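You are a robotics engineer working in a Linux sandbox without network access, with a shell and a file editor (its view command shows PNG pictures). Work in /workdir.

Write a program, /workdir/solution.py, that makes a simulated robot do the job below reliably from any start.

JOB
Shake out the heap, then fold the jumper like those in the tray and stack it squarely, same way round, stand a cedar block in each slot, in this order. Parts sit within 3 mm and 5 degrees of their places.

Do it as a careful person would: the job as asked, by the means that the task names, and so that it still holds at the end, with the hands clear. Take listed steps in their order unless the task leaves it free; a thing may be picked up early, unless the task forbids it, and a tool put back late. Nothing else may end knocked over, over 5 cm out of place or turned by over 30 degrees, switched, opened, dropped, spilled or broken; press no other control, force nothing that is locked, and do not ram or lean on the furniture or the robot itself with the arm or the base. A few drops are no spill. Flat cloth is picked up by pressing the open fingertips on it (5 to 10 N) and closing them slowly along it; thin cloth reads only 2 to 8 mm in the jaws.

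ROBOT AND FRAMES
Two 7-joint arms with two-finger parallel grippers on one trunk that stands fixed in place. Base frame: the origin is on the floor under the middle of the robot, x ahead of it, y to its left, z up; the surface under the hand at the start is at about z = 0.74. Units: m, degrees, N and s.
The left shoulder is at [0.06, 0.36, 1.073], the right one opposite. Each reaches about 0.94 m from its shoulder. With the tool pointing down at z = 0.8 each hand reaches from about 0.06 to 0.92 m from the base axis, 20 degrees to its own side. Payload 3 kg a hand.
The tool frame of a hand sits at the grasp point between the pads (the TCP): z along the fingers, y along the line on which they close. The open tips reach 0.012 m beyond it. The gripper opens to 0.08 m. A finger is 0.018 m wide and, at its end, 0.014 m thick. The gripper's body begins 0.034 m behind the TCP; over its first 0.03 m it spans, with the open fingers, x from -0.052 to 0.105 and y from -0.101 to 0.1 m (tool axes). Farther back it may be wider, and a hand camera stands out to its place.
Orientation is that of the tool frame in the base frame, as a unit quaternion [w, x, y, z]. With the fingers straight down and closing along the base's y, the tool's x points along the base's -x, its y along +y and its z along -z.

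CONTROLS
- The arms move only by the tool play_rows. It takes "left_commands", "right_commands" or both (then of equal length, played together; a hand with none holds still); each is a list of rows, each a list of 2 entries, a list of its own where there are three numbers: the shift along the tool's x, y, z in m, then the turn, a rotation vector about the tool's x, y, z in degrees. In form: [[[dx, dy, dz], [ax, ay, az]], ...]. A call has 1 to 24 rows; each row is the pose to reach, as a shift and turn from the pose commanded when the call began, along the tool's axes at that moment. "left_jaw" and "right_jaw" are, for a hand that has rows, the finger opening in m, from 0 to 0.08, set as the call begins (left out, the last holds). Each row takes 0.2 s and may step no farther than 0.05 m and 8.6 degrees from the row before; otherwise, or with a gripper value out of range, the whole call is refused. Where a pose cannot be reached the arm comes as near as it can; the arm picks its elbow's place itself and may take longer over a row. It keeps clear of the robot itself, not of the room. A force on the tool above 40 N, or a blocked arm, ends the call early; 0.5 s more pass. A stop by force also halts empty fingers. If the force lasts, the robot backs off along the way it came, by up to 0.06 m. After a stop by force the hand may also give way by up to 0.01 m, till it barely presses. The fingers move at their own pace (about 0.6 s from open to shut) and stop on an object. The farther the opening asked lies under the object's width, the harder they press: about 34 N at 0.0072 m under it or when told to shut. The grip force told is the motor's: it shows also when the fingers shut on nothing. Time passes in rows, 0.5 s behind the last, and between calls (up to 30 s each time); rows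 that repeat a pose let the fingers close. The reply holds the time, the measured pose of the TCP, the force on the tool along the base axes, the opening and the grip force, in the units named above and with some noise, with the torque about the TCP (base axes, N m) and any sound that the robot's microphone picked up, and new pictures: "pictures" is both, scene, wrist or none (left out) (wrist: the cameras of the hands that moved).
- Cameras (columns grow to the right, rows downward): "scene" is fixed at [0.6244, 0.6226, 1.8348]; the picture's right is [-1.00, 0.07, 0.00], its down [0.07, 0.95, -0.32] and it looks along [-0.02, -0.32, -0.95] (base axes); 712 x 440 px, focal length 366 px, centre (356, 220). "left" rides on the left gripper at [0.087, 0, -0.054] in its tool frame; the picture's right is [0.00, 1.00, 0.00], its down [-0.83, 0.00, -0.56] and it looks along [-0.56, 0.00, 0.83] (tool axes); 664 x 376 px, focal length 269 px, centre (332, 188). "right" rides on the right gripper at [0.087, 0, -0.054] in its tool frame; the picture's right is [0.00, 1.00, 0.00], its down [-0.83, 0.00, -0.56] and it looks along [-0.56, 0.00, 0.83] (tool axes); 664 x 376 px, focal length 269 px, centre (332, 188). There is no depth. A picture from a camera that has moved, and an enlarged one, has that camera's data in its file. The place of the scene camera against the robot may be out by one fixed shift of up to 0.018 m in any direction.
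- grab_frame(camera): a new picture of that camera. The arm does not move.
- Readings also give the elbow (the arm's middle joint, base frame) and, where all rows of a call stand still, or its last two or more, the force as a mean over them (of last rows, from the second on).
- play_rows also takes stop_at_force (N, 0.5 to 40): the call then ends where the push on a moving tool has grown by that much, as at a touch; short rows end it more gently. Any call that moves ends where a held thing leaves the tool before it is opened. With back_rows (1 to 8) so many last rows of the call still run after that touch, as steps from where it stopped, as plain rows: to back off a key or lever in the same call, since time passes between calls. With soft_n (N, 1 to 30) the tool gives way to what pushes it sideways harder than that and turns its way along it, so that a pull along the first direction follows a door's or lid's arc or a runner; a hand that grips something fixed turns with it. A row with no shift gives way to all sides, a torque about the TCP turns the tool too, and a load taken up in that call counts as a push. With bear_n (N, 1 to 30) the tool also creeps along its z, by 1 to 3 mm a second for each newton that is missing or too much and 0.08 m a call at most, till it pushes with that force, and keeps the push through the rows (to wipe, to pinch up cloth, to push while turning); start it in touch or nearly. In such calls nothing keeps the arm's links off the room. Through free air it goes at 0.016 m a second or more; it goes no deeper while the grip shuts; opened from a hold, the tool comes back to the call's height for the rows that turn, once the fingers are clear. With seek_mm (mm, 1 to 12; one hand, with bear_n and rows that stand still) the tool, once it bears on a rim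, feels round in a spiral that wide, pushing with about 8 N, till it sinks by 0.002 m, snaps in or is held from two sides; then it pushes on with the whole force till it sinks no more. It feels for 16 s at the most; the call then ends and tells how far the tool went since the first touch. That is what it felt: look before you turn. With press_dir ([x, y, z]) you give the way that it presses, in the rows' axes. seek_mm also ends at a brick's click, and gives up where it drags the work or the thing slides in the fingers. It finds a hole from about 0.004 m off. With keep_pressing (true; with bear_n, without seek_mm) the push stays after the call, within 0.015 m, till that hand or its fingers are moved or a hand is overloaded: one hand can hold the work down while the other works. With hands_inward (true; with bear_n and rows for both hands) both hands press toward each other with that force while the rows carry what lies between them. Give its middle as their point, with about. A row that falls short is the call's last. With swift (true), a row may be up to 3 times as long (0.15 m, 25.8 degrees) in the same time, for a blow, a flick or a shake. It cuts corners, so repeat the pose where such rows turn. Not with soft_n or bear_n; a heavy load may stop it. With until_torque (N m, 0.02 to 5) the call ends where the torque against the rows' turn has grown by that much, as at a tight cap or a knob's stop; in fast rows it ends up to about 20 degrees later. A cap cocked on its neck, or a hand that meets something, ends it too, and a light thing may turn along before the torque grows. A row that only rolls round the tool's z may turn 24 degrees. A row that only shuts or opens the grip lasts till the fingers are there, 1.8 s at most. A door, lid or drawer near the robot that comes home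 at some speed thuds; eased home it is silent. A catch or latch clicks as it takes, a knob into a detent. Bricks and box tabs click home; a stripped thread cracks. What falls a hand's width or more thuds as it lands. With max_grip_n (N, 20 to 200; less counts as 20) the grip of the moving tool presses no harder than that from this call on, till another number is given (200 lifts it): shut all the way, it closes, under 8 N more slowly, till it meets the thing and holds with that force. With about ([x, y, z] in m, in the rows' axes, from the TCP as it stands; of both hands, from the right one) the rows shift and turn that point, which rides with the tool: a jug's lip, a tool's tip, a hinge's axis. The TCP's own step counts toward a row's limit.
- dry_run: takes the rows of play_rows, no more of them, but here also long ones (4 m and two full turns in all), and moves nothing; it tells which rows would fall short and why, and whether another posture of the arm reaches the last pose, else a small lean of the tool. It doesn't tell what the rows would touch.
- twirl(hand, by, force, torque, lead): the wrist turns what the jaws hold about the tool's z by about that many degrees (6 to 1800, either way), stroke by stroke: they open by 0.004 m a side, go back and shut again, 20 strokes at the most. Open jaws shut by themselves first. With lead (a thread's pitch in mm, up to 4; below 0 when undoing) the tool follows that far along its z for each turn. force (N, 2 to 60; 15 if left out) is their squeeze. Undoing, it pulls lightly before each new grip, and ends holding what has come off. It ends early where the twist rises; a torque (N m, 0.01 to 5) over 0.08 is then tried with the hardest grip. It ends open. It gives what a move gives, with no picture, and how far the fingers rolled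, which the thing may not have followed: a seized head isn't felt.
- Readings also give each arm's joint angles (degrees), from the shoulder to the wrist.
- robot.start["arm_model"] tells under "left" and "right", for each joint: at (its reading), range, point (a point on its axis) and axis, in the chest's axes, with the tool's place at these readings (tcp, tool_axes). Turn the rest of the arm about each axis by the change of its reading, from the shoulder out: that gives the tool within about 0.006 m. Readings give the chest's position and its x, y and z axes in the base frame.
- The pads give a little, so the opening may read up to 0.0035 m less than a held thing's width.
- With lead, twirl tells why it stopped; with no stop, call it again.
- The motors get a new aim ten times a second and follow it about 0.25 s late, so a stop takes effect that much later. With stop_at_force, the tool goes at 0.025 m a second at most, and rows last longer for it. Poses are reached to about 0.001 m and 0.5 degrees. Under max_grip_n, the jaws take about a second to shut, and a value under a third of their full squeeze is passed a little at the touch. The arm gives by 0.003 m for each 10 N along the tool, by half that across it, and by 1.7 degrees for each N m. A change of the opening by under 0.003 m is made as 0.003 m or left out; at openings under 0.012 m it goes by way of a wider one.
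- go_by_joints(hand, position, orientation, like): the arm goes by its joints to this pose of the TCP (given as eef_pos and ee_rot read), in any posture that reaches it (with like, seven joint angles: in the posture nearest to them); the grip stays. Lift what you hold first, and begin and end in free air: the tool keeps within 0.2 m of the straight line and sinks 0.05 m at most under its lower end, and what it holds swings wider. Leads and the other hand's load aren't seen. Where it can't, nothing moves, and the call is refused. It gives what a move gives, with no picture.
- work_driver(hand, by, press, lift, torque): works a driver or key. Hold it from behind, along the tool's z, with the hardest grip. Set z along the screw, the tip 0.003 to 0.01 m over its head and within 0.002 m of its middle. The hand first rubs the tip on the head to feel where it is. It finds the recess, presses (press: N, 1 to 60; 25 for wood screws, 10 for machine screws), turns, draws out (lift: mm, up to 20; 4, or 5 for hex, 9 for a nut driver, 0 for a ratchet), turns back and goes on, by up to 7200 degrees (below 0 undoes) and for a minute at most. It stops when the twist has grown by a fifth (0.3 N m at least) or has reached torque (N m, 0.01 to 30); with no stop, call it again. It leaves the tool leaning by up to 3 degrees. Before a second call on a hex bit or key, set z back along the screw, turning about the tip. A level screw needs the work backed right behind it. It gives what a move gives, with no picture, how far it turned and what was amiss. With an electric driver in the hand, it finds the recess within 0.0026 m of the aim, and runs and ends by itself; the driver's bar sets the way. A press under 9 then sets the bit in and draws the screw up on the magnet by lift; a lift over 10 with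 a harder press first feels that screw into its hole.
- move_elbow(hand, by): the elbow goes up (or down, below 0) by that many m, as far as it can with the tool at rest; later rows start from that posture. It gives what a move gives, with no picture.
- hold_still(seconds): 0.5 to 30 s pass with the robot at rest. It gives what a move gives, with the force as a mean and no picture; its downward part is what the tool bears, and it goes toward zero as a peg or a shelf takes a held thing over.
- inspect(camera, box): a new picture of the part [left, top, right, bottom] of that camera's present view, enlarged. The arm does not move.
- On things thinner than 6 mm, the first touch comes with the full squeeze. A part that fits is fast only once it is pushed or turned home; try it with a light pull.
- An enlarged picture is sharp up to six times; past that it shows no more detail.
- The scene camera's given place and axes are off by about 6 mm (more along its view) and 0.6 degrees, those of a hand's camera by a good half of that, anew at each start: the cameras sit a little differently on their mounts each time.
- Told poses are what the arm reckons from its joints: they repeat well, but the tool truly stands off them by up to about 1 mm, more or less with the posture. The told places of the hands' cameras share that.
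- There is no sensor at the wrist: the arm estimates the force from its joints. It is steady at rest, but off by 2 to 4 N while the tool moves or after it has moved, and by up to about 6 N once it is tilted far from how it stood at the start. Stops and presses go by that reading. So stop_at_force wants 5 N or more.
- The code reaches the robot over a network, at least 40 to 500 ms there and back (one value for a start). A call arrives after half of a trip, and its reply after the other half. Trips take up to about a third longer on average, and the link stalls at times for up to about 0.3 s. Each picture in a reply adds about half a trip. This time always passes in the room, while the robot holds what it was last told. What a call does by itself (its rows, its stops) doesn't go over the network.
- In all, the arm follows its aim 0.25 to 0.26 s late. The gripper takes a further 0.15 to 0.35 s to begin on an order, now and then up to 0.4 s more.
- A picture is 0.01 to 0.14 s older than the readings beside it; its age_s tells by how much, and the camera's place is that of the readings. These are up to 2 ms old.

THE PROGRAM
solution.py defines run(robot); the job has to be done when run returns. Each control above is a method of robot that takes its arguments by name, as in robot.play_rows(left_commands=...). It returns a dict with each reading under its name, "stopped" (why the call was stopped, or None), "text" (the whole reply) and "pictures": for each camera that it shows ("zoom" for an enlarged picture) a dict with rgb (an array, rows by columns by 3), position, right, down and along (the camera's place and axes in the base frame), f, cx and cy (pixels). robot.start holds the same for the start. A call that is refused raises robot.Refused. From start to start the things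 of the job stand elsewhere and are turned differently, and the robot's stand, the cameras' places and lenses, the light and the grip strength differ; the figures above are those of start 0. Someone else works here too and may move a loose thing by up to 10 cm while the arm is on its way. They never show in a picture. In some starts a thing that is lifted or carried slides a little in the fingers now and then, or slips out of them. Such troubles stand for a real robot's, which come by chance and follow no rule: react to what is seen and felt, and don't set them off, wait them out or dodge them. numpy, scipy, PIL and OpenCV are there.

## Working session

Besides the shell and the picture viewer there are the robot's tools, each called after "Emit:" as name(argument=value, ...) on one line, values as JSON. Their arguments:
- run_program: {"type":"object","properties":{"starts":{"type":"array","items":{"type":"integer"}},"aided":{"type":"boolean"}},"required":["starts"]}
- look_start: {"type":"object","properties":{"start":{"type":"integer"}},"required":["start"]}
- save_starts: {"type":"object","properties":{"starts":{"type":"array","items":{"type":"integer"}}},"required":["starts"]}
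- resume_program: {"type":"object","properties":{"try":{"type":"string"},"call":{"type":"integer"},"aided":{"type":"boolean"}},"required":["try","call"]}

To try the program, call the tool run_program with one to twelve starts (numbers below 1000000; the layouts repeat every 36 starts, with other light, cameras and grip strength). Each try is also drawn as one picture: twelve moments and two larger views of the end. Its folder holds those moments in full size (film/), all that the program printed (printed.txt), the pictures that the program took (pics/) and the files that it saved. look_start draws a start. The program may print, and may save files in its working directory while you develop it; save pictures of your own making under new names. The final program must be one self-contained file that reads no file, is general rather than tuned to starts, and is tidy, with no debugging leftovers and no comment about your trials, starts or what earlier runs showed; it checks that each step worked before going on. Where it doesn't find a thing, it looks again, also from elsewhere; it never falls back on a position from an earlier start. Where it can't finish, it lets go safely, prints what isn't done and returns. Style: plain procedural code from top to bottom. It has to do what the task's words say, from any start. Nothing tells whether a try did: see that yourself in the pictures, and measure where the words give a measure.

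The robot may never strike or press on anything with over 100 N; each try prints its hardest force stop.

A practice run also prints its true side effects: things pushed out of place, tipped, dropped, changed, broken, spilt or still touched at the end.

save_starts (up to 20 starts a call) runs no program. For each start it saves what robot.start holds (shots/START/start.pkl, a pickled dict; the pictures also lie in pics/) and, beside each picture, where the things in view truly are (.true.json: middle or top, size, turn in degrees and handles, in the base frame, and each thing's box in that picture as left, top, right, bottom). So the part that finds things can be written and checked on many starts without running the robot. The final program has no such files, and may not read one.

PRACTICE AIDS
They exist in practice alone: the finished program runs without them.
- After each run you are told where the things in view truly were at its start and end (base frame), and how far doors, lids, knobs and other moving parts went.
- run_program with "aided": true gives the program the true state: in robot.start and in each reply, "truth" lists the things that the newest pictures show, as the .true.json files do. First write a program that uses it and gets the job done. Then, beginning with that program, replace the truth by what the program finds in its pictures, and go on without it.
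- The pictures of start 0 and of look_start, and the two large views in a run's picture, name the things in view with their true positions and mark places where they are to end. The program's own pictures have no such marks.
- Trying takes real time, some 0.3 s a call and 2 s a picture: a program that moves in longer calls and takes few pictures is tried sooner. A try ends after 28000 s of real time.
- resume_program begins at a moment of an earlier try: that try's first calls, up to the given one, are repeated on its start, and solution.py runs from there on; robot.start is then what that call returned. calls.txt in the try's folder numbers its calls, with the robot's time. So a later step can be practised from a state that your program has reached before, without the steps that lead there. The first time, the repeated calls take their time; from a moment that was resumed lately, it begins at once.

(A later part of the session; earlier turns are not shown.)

View /workdir/view/a.png

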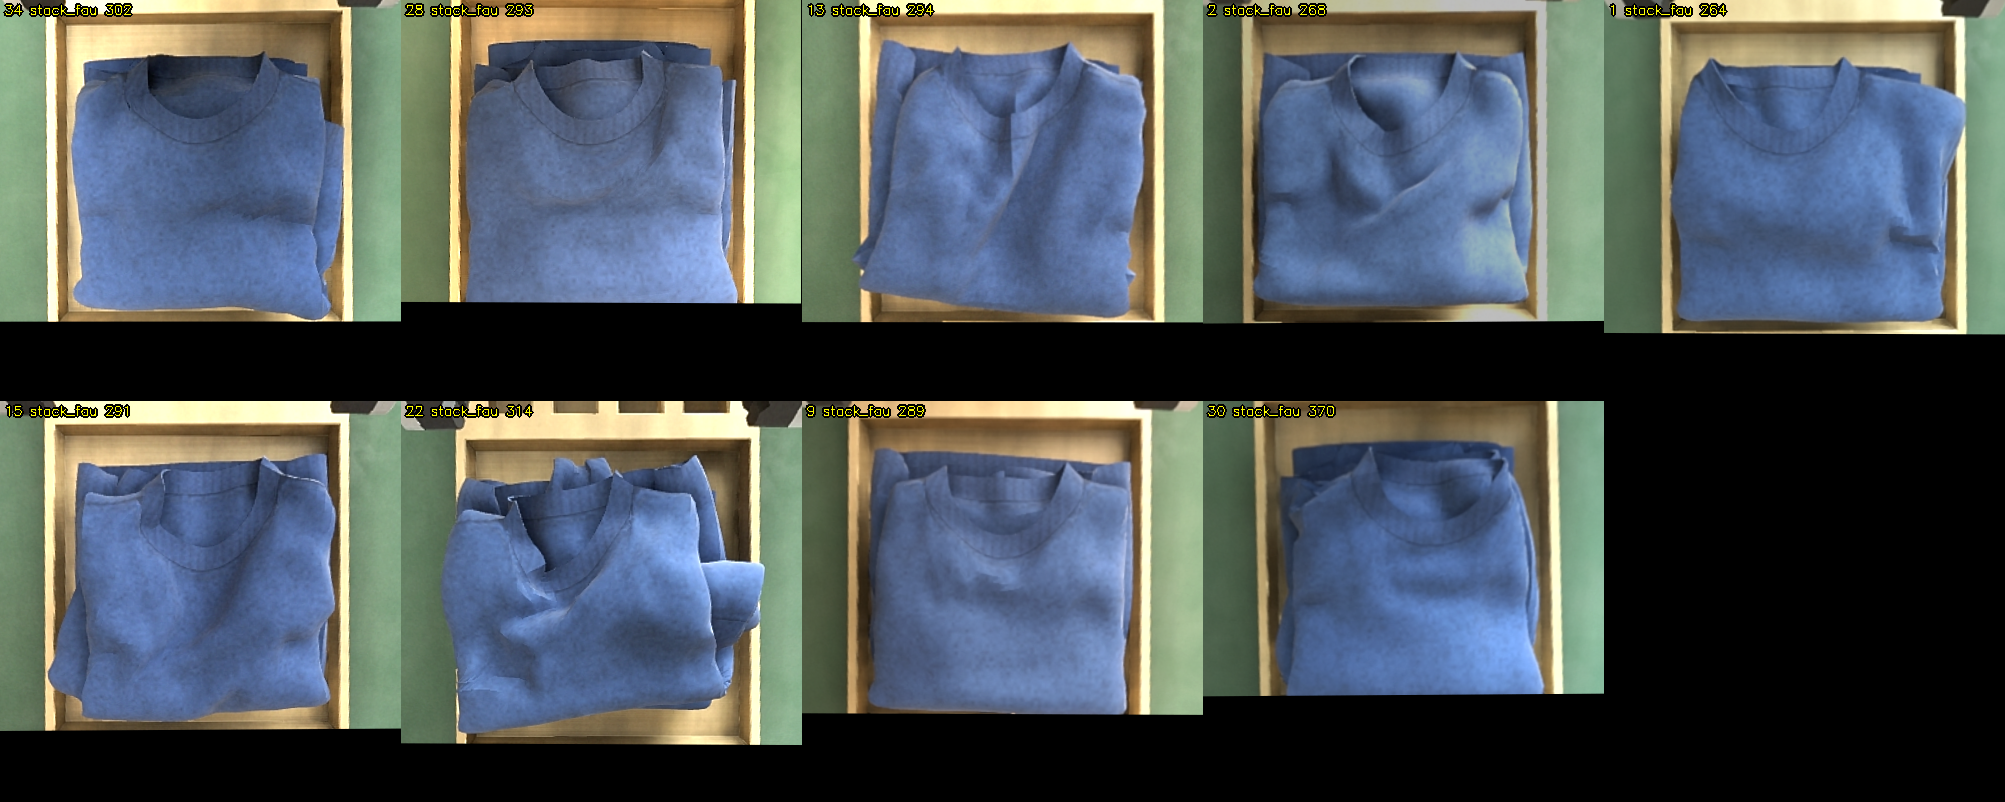

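```bash
cd /workdir && ls && ls src dev tmp | head -120 && wc -l src/*.py
```

```text
dev
pics
runs
shots
solution.py
src
start0
tmp
view
dev:
b.sh
build.py
cv.py
dry.py
exp10.py
exp11.py
exp3.py
exp4.py
exp5.py
exp6.py
exp7.py
exp8.py
exp9.py
exp_common.py
fake.py
lib0.py
lint.py
logs.sh
mk.sh
mont.py
pick.py
sheet.py
snaps.py
tr.sh
vis.py

src:
blocks.py
blockvision.py
cloth.py
clothvision.py
core.py
main.py
survey.py
tray.py

tmp:
b1.py
b2.py
b3.py
c1.py
c2.py
col.py
log.txt
reach.py
src_011
src_013
src_014
t.py
t1.py
t10.py
t11.py
t12.py
t13.py
t14.py
t15.py
t16.py
t17.py
t18.py
t19.py
t2.py
t3.py
t4.py
t5.py
t6.py
t7.py
t8.py
trace.txt
v.py
v1.py
v2.py
v3.py
v4.py
v5.py
v6.py
v7.py
v8.py
v9.py
  229 src/blocks.py
   80 src/blockvision.py
  482 src/cloth.py
  131 src/clothvision.py
  386 src/core.py
   34 src/main.py
   85 src/survey.py
   81 src/tray.py
 1508 total
```

```bash
cd /workdir && cat src/cloth.py
```

```text
# ---------------------------------------------------------------- handling cloth

def tip_pose(hand, xy, floor, yaw, lean=0.0):
    """The pose with both fingertips on a place, leaned along the hand's heading as far as the arm needs."""
    pose = within_reach(hand, make_pose(xy, floor + 0.012, yaw, heading(yaw) * lean), heading(yaw))
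    tilt = np.radians(np.linalg.norm(pose[4:]))
    return shifted(pose, *(-0.012 * np.sin(tilt) * unit(pose[4:])), 0.012 * (np.cos(tilt) - 1) + 0.009 * np.sin(tilt))


def lay_pose(hand, xy, floor, yaw, lean=(0.0, 0.0)):
    """The pose with the fingertips over a place, high enough for the body of a leaning gripper."""
    pose = within_reach(hand, make_pose(xy, floor + 0.012, yaw, lean))
    return shifted(pose, dz=max(TABLE + 0.012 - body_height(pose), 0.0))


def strain(hand, pose):
    """How badly a pose on the table suits the arm, counted in degrees of lean."""
    return np.linalg.norm(pose[4:]) + 3000 * (overreach(hand, pose) + max(TABLE + 0.005 - body_height(pose), 0.0))


def best_pinch(hands, xy, closing, slack, near=0.0, ends=()):
    """The hand and the pose that pinch best at a place, closing near a line; the first hand is preferred."""
    choices = []
    for hand in hands:
        onward = max([strain(hand, lay_pose(hand, end, TABLE, 0.0)) for end in ends], default=0.0)
        for turn in range(-slack, slack + 1, 15):
            for yaw in jaw_yaws(hand, xy, heading(bearing(closing) + turn)):
                pose = tip_pose(hand, xy, TABLE, yaw)
                cost = strain(hand, pose) + 0.5 * onward + 0.4 * abs(turn) + 0.1 * abs(yaw - near)
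                choices.append((cost + 10 * hands.index(hand), hand, pose))
    return min(choices, key=lambda choice: choice[0])[1:]


def park(hand):
    """Takes a hand out of the other's way."""
    if not arrived(hand, within_reach(hand, rest_pose(hand))):
        travel(hand, rest_pose(hand))


def come_over(goals):
    """Brings the hands over these poses; a hand that has none makes way."""
    if len(goals) == 1:
        park(OTHER[next(iter(goals))])
    middle = np.mean([pose[1] for pose in goals.values()])
    for hand in sorted(goals, key=lambda hand: SIDE[hand] * (pose_of(hand)[1] - middle)):
        travel(hand, shifted(goals[hand], dy=0.05 * SIDE[hand] * (len(goals) - 1), dz=0.16))


def holds_cloth(hand):
    return 0.0009 < reading(hand, "width") < 0.022


def check_hold(hands):
    if not all(holds_cloth(hand) for hand in hands):
        raise Trouble("the cloth has slipped from the fingers")


def let_go(hands, opening=0.03):
    """Opens the fingers and lifts them off the cloth."""
    set_jaws(dict.fromkeys(hands, opening))
    aside = 0.06 * (len(hands) - 1) * (pose_of("left")[1] - pose_of("right")[1] < 0.2)
    move({hand: [shifted(pose_of(hand), dz=0.05), shifted(pose_of(hand), dy=aside * SIDE[hand], dz=0.05 + aside)]
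          for hand in hands}, step=0.02)


def pinch(goals, opening, thickness=0.003):
    """Presses the open fingertips on the cloth at these poses and shuts them along it."""
    move({hand: [shifted(pose, dz=0.06), shifted(pose, dz=thickness + 0.005)] for hand, pose in goals.items()},
         jaw=dict.fromkeys(goals, opening))
    for _ in range(5):
        play({hand: [None] * 4 for hand in goals}, bear_n=7)
        if all(reading(hand, "ft_force")[2] > 4 or pose_of(hand)[2] < goals[hand][2] + 0.002 for hand in goals):
            break
    astride = all(pose_of(hand)[2] < goals[hand][2] + 0.001 for hand in goals)
    for _ in range(4):
        if not set_jaws(dict.fromkeys(goals, 0.0), rows=3, bear_n=2 if astride else 7)["stopped"]:
            break
    log("pinch", {h: (pose_of(h) - goals[h])[:3] for h in goals}, [reading(h, "width") for h in goals])  # dev
    if not all(holds_cloth(hand) for hand in goals):
        let_go(goals, opening)
        raise Missed("no cloth is between the pads")


def lay_over(paths, opening):
    """Lays the pinched cloth over along these ways and lets go of it."""
    try:
        move(paths, step=0.035, hold=1)
        check_hold(paths)
    finally:
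        let_go(paths, opening)


def carry(start, closing, end, rise, turn=0.0):
    """Pinches the cloth with one hand and lays it over to another place, turned as far as the wrist allows."""
    hand, grip = best_pinch(HANDS, start, closing, 45, -turn / 2, [end])
    yaw = [yaw for yaw in grip[3] + turn * np.linspace(0, 1, 7) if yaw == grip[3] or wrist_room(hand, end, yaw) > 20][-1]
    come_over({hand: grip})
    pinch({hand: grip}, 0.03)
    lay_over({hand: arc(grip, lay_pose(hand, end, TABLE + 0.012, yaw), rise)}, 0.025)


def see_jumper(spot, height):
    """The map of the jumper from a new picture of this place."""
    park("right")
    return cloth_map(look("left", spot, height), spot)


# ---------------------------------------------------------------- shaking the jumper out
# Hung by its cuffs the jumper doubles over at the armpits. It is laid down so, and then
# opened by its hem: that leaves it on its face, with the collar toward the robot.

def choose_bench():
    """Sets the place on the bare table where both hands can work on the jumper."""
    x, y = STATE["tray"][:2]
    STATE["middle"] = y + np.interp(y, [-0.71, -0.65, -0.38, -0.28, -0.16, -0.06], [0.6, 0.54, 0.54, 0.44, 0.44, 0.4])
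    STATE["bench"] = np.array([max(0.52 - 0.4 * max(STATE["middle"] - 0.18, 0.0), x + 0.03), STATE["middle"]])


def find_jumper(spot):
    """The map of the jumper; it is sought at this place first, then all over the table."""
    places = [spot] + [STATE["home"][:2] + offset for offset in ((0.3, 0.75), (0.1, 0.7), (0.3, 0.35), (0.05, 0.35))]
    for place in places:
        try:
            cloth = see_jumper(place, 0.5)
        except Trouble:
            continue
        middle = covered(cloth).mean(0)
        return cloth if np.linalg.norm(middle - place) < 0.12 else see_jumper(middle, 0.5)
    raise Trouble("the jumper is not to be seen")


def take_end(spot, side):
    """Pinches the end that sticks out to one side with the left hand; gives the yaw at which its far edge faces right."""
    cloth = find_jumper(spot)
    end, way = cloth_tip(cloth, np.array([0.0, side]))
    bunched = np.linalg.norm(end - covered(cloth).mean(0)) < 0.2
    if bunched:
        cloth = see_jumper((end + covered(cloth).mean(0)) / 2, 0.27)
        end, way = cloth_tip(cloth, np.array([0.0, side]))
    grip = best_pinch(["left"], end, across(way) if bunched else way, 60, 80.0 if bunched else 0.0)[1]
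    come_over({"left": grip})
    pinch({"left": grip}, 0.05 if bunched else 0.03, 0.01 if bunched else 0.004)
    log("end", end, bearing(way), grip)  # dev
    return np.clip(wrap(grip[3] - bearing(way) + 90 * side - 30) - 60, -110, 45)


def drape(yaw, again):
    """Lifts the jumper clear by the left hand and trails it over the table; gives its far end, which is a cuff.
    If the jumper spans its full width, the left hand holds the other."""
    y = max(STATE["middle"], STATE["tray"][1] + 0.44 + 0.06 * again)
    low = pose_of("left")
    high = make_pose((0.5, max(y - 0.22, -0.22)), 1.55, yaw)
    move({"left": [at_height(low, 0.9), at_height(0.75 * low + 0.25 * high, 1.2), high]}, hold=8)
    check_hold(["left"])
    move({"left": [shifted(high, dy=0.04, dz=-0.11), make_pose((0.5, y + 0.07), 1.3, yaw),
                   make_pose((0.5, y + 0.36), 1.08, yaw)]}, step=0.04)
    check_hold(["left"])
    spot = np.array([0.5, y - 0.17])
    end, way = cloth_tip(cloth_map(look("right", spot, 0.35), spot), np.array([0.0, -1.0]))
    log("far end", end - STATE["bench"], bearing(way), thing("blue jumper"))  # dev
    if end[1] > y - 0.08:
        raise Trouble("the left hand holds no cuff")
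    return end, way


def take_cuff(end, way, again):
    """Pinches the trailing cuff with the right hand; gives the yaw at which its sleeve hangs untwisted."""
    grip = best_pinch(["right"], end, way, 45, 0.0 if again else 180.0)[1]
    travel("right", shifted(grip, dz=0.16))
    insist(pinch, {"right": grip}, 0.03)
    return 0.0 if again else np.clip(wrap(grip[3] - bearing(way) - 180.0) - 10, 0, 135)


def put_down():
    """Lays whatever cloth the hands still hold down on the bench, and frees both."""
    holding = [hand for hand in HANDS if holds_cloth(hand) and pose_of(hand)[2] > 0.8]
    aside = np.clip((pose_of("left")[1] - pose_of("right")[1]) / 2, 0.0, 0.25) if len(holding) == 2 else 0.2 * ("left" in holding)
    paths = {}
    for hand in HANDS:
        pose = pose_of(hand)
        end = np.r_[STATE["bench"] + [0.0, aside * SIDE[hand]], 0.8, pose[3:]]
        if hand in holding:
            paths[hand] = [at_height(pose, max(pose[2], 1.15)), at_height(end, 1.15), end]
        elif attempt(let_go, [hand], 0.05):
            attempt(park, hand)
    if holding:
        attempt(move, paths)
        attempt(let_go, holding, 0.05)


def shake_and_lay(yaws):
    """Shakes the jumper between the hands and draws it onto the table."""
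    def by_cuffs(*steps):
        return {hand: [make_pose(STATE["bench"] + [ahead, SIDE[hand] * aside], z, yaws[hand]) for ahead, aside, z in steps]
                for hand in HANDS}

    move(by_cuffs((0.03, 0.28, 1.15), (0.03, 0.335, 1.2)))
    play({hand: [shifted(pose_of(hand), dz=0.05 * k) for k in (1, 1, -1, -1, 1, 1, -1, -1, 0, 0, 0)] for hand in HANDS},
         swift=True)
    check_hold(HANDS)
    aside = np.clip(STATE["middle"] - STATE["tray"][1] - 0.16, 0.25, 0.32)
    ahead = np.sqrt(0.214 ** 2 - (aside - 0.15) ** 2)
    back = max(-0.26, 0.26 - STATE["bench"][0])
    move(by_cuffs((back, 0.335, 1.13)), hold=3)
    move(by_cuffs((back, 0.335, 1.095), (back + 0.16, 0.335, 0.995), (ahead - 0.02, aside + 0.005, 0.8), (ahead, aside, 0.768)),
         step=0.03)
    check_hold(HANDS)
    let_go(HANDS, 0.04)


def open_by_hem(high):
    """Turns the hem of the doubled jumper over to the far side; gives the place that the jumper should then have."""
    cloth = see_jumper(STATE["bench"] - [0.05, 0.0], 0.5)
    corners = hem_corners(cloth)
    along = corners["left"] - corners["right"]
    hem = np.r_[(corners["left"] + corners["right"]) / 2, bearing(along) - 90]
    fold = far_fold(cloth, hem)
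    depth = np.linalg.norm(fold[:2] - hem[:2])
    log("hem", hem, np.linalg.norm(along), fold, depth, thing("blue jumper"))  # dev
    if not (0.2 < np.linalg.norm(along) < 0.31 and 0.17 < depth < 0.24 and abs(hem[2]) < 25 and abs(fold[2] - hem[2]) < 10):
        raise Trouble("the hem does not lie straight")
    twisted = max(near_edge(cloth, fold, v) for v in (-0.17, 0.17)) > -0.05 or high
    log("twisted", twisted)  # dev
    grips, paths = {}, {}
    for hand in HANDS:
        v = SIDE[hand] * (np.linalg.norm(along) / 2 - 0.014)
        grips[hand] = best_pinch([hand], placed(hem, (0.006, v)), heading(hem[2]), 15, -90 * SIDE[hand])[1]
        end = lay_pose(hand, placed(hem, (2 * depth, v)), TABLE + 0.014, grips[hand][3])
        paths[hand] = arc(grips[hand], end, 0.14)
        if twisted:
            paths[hand] = [lay_pose(hand, placed(hem, (u, v)), TABLE + height, end[3]) for u, height in
                           ((0.03, 0.1), (0.09, 0.2), (0.06, 0.35), (0.14, 0.31), (0.3, 0.16), (0.38, 0.06))] + [end]
    come_over(grips)
    pinch(grips, 0.045)
    lay_over(paths, 0.04)
    return np.r_[placed(hem, (depth - 0.136, 0.0)), (hem[2] + fold[2]) / 2]


def shake_out(spot):
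    """Shakes the heap out and lays the jumper flat on its face; gives its place."""
    side = -1.0
    for tries in range(STATE["v"]["tries"]):
        try:
            yaw = insist(take_end, spot, side)
            spot, side = STATE["bench"], -1.0
            cuff = drape(yaw + STATE["v"]["drape"], tries > 0)
            side = 1.0
            shake_and_lay({"left": yaw, "right": take_cuff(*cuff, tries > 0)})
            guess = insist(open_by_hem, tries > 0)
            place, shoulders, flanks = fit_body(see_jumper(placed(guess, (0.17, 0.0)), 0.5), guess)
            log("flat", place, own(guess, place), place[2] - guess[2], shoulders, flanks, thing("blue jumper"))  # dev
            if shoulders.max() < 0.008 + 0.002 * tries and flanks.max() < 0.012:
                seam = front_seam(look("left", placed(place, (0.04, 0.0)), 0.22), place, TABLE + 0.004, 0.02)
                log("seam", seam)  # dev
                if seam[0] < 0.012:
                    return place
                side = -1.0
        except Trouble as trouble:
            log("trouble", trouble)  # dev
            put_down()
    raise Trouble("the jumper does not come to lie flat")


# ---------------------------------------------------------------- folding

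CREASE = 0.087                          # of the side folds, from the jumper's middle line
APART = 0.064                           # of the two hands on folded cloth, from its middle line


def fold_flap(place, side, u, edge):
    """Folds the cloth's edge at this point in over the side crease."""
    start, end = placed(place, [(u, side * (edge - 0.005)), (u, side * min(2 * CREASE - edge + 0.003, 0.058))])
    carry(start, end - start, end, 0.035)


def fold_side(place, side):
    """Folds one side in: the shoulder, the hem's corner, then the sleeve across and down the back."""
    outward = side * across(heading(place[2]))
    insist(fold_flap, place, side, 0.1, 0.151)
    cloth = see_jumper(placed(place, (0.19, side * 0.08)), 0.42)
    cuff, way = cloth_tip(cloth, outward)
    u = max(np.arange(0.28, 0.335, 0.01), key=lambda u: edge_at(cloth, place, side, u) + 0.15 * u)
    log("side", own(place, cuff), bearing(way), u, edge_at(cloth, place, side, u), thing("blue jumper"))  # dev
    if CREASE + 0.012 < edge_at(cloth, place, side, u) < 0.16:
        attempt(insist, fold_flap, place, side, u, edge_at(cloth, place, side, u))
    for _ in range(3):
        u, v = STATE["v"]["cuff"]
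        attempt(carry, cuff, way, placed(place, (u, -side * v)), 0.12, side * 80.0)
        cloth = see_jumper(placed(place, (0.18, side * 0.03)), 0.42)
        if (side * own(place, covered(cloth))[:, 1]).max() < 0.14:
            return cloth
        cuff, way = cloth_tip(cloth, outward)
    raise Trouble("a sleeve does not stay folded in")


def tuck_in(cloth, place):
    """Folds in what still sticks out at the ends of the strip; gives its map."""
    for _ in range(3):
        edge, side, u = max((edge_at(cloth, place, side, u), side, u) for side in (1.0, -1.0)
                            for u in (0.04, 0.05, 0.06, 0.07, 0.27, 0.29, 0.31, 0.33))
        log("tuck", edge, side, u, np.round(1000 * widths(cloth, place, LENGTH)), thing("blue jumper"))  # dev
        if edge < CREASE + 0.016:
            break
        attempt(fold_flap, place, side, u, edge)
        cloth = see_jumper(placed(place, (0.17, 0.0)), 0.46)
    return cloth


def edge_grips(cloth, place, inset, dip):
    """Poses of both hands, side by side on the near edge of the folded cloth, with the jaws closing across it."""
    grips = {}
    for hand in HANDS:
        xy = placed(place, (near_edge(cloth, place, SIDE[hand] * APART) + inset, SIDE[hand] * APART))
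        options = [tip_pose(hand, xy, TABLE, place[2] - (90 - turn) * SIDE[hand], 15.0) for turn in (0, 15, 30, 45)]
        grips[hand] = options[np.argmin([strain(hand, pose) + 4 * k for k, pose in enumerate(options)])]
        grips[hand][4:] += dip * heading(place[2])
    return grips


def carried(hand, grip, start, goal, shift, floor, back=0.0):
    """A grip on folded cloth, moved from one place to another and along it, with the fingertips at a height."""
    lean = heading(goal[2] - 90 * SIDE[hand]) * 15.0 - heading(goal[2]) * back
    return lay_pose(hand, placed(goal, own(start, grip) + [shift, 0.0]), floor, grip[3] + goal[2] - start[2], lean)


def take_shoulders(place):
    """Pinches both corners at the collar end of the strip; gives the grips, the strip's place and its length."""
    cloth = see_jumper(placed(place, (0.17, 0.0)), 0.46)
    strip, length = middle_line(cloth, place[2])
    log("strip", own(place, strip), strip[2] - place[2], length, np.round(1000 * widths(cloth, strip, length)))  # dev
    if not 0.32 < length < 0.39 or widths(cloth, strip, length).max() > 0.215:
        raise Trouble("the sides are not folded in neatly")
    grips = edge_grips(cloth, strip, 0.012, 6.0)
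    come_over(grips)
    pinch(grips, 0.045, 0.008)
    return grips, strip, length


def fold_in_half(grips, strip, length):
    """Lays the collar end of the strip over onto its hem."""
    ends = {hand: carried(hand, grip, strip, strip, length - 0.015 - 2 * own(strip, grip)[0], TABLE + 0.018)
            for hand, grip in grips.items()}
    lay_over({hand: arc(grips[hand], ends[hand], 0.12) for hand in HANDS}, 0.04)
    return np.r_[placed(strip, (0.75 * length, 0.0)), strip[2]]


def fold_jumper(place):
    """Folds the flat jumper as those in the tray are folded; gives its place."""
    fold_side(place, 1.0)
    tuck_in(fold_side(place, -1.0), place)
    return fold_in_half(*insist(take_shoulders, place))


# ---------------------------------------------------------------- stacking

def find_pile():
    park("left")
    pile = check_tray()[1]
    if pile is None:
        raise Trouble("the pile is not to be seen")
    STATE["pile"] = pile
    log("pile", pile, thing("folded jumper"))  # dev


def lift_by_fold(place):
    """Takes the folded jumper by the corners of its fold and lets it hang; gives the grips and its place."""
    cloth = see_jumper(place, 0.33)
    pack, size = box_around(covered(cloth), place[2])
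    fill = len(covered(cloth)) * CELL ** 2 / size.prod()
    log("pack", pack, size, fill, thing("blue jumper"))  # dev
    if size.min() < 0.15 or size.max() > 0.225 or fill < 0.78:
        raise Trouble("the folded jumper is not square")
    inset, opening = STATE["v"]["pinch"]
    grips = edge_grips(cloth, pack, inset, 7.0)
    come_over(grips)
    pinch(grips, opening, 0.016)
    move({hand: [carried(hand, grip, pack, pack, shift, TABLE + height) for shift, height in
                 ((0.02, 0.08), (0.06, 0.17), (0.06, 0.3))] for hand, grip in grips.items()}, step=0.03)
    check_hold(HANDS)
    return grips, pack


def lay_on_pile(grips, pack):
    """Trails the hanging jumper across the pile, which turns a dangling cuff under, and lays it back from the far edge."""
    pile = STATE["pile"]
    back = np.interp(pile[0], [0.36, 0.43], [10.0, 0.0])
    sweep = STATE["v"]["sweep"]
    steps = ((0.06, 0.26, 0.0), (0.11, sweep + 0.02, 0.0), (0.174, sweep, 0.0), (0.168, 0.153, 0.0), (0.126, 0.133, 0.0),
             (0.056, 0.073, 0.6), (-0.004, 0.01, 1.0))
    paths = {hand: [carried(hand, grip, pack, pile, shift, PILE_TOP + height, share * back) for shift, height, share in steps]
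             for hand, grip in grips.items()}
    move({hand: path[0] for hand, path in paths.items()}, step=0.03, hold=4)
    call("grab_frame", camera="scene")  # dev
    check_hold(HANDS)
    move({hand: path[1:] for hand, path in paths.items()}, step=0.015, hold=1)
    check_hold(HANDS)
    let_go(HANDS, 0.045)


def stack_jumper(place):
    """Lays the folded jumper on the pile; a tray that only one hand can reach is slid nearer first."""
    if STATE["tray"][1] < -0.48:
        park("left")
        slide_tray(np.r_[STATE["tray"][0], -0.41, STATE["tray"][2]])
    find_pile()
    lay_on_pile(*insist(lift_by_fold, place))


def overhang(way):
    """How far the stack reaches beyond one edge of the pile, as seen from straight over that edge."""
    pile = STATE["pile"]
    picture = look("right", placed(pile, (PILE_HALF + 0.01) * way), 0.36)
    patches = blue_patches(picture, pile, (0.25, 0.25), PILE_TOP)
    if not patches:
        raise Trouble("the pile is not to be seen")
    return np.percentile(own(pile, patches[0][0]) @ way, 99.9) - PILE_HALF


def stack_faults(slack):
    """Looks at the jumper on the pile and tells what is amiss with it."""
    park("left")
    pile, top = STATE["pile"], PILE_TOP + 0.025
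    picture = look("right", pile, 0.3)
    seam, (along, aside) = front_seam(picture, np.r_[placed(pile, (0.08, 0.0)), pile[2] + 180], top, 0.035)
    shades = ndimage.gaussian_filter(sample(picture, log_grey(picture), placed(pile, grid((-0.02, 0.0), (0.055, 0.07), top, 0.001))), 2.0)
    creases = np.hypot(*np.gradient(shades)).mean()
    beyond = [overhang(heading(turn)) for turn in (0, 90, 180, 270)]
    log("stack", seam, along, aside, creases, beyond, thing("blue jumper"), thing("folded jumper"))  # dev
    faults = {"its collar does not show in the middle": seam < 0.008 or abs(aside) > 0.019 + slack or abs(along) > 0.025 + slack,
              "it is not smooth": creases > 0.021,
              "it reaches over the pile's edge": max(beyond) > 0.016 + slack}
    return [fault for fault, found in faults.items() if found]


def take_off_tray():
    """Lifts the jumper off the tray and sets it down on the bench."""
    park("left")
    patches = blue_patches(check_tray()[0], STATE["tray"], (0.3, 0.3), PILE_TOP)
    if not patches:
        raise Trouble("the jumper is not to be seen")
    grip = shifted(best_pinch(["right"], patches[0][0].mean(0) + [0.03, 0.0], (1.0, 0.0), 45, 90.0)[1], dz=PILE_TOP - TABLE)
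    come_over({"right": grip})
    pinch({"right": grip}, 0.04, 0.035)
    move({"right": [at_height(grip, 1.3), make_pose(STATE["bench"] - [0.0, 0.1], 1.3, grip[3])]})
    put_down()


def start_over():
    """Gets the jumper back onto the bare table and the tray out of its way."""
    put_down()
    for _ in range(3):
        if attempt(find_jumper, STATE["bench"]):
            break
        attempt(take_off_tray)
    return_tray()


def return_tray():
    if np.linalg.norm(STATE["tray"][:2] - STATE["home"][:2]) > 0.025:
        park("left")
        slide_tray(STATE["home"])


def fold_and_stack():
    """Shakes out, folds and stacks the jumper, anew if it does not turn out well; tells what is still amiss with it."""
    spot, faults = STATE["home"][:2] + [0.3, 0.74], None
    for rounds in range(STATE["v"]["rounds"]):
        if rounds:
            start_over()
        try:
            stack_jumper(fold_jumper(shake_out(spot)))
            faults = stack_faults(0.002 * rounds)
        except Trouble as trouble:
            log("round trouble", trouble)  # dev
            faults = trouble
        log("round", rounds, faults)  # dev
        if not faults or STATE["reply"]["t"] > STATE["v"]["time"]:
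            break
        spot = STATE["bench"]
    if isinstance(faults, Trouble):
        raise faults
    return faults
```

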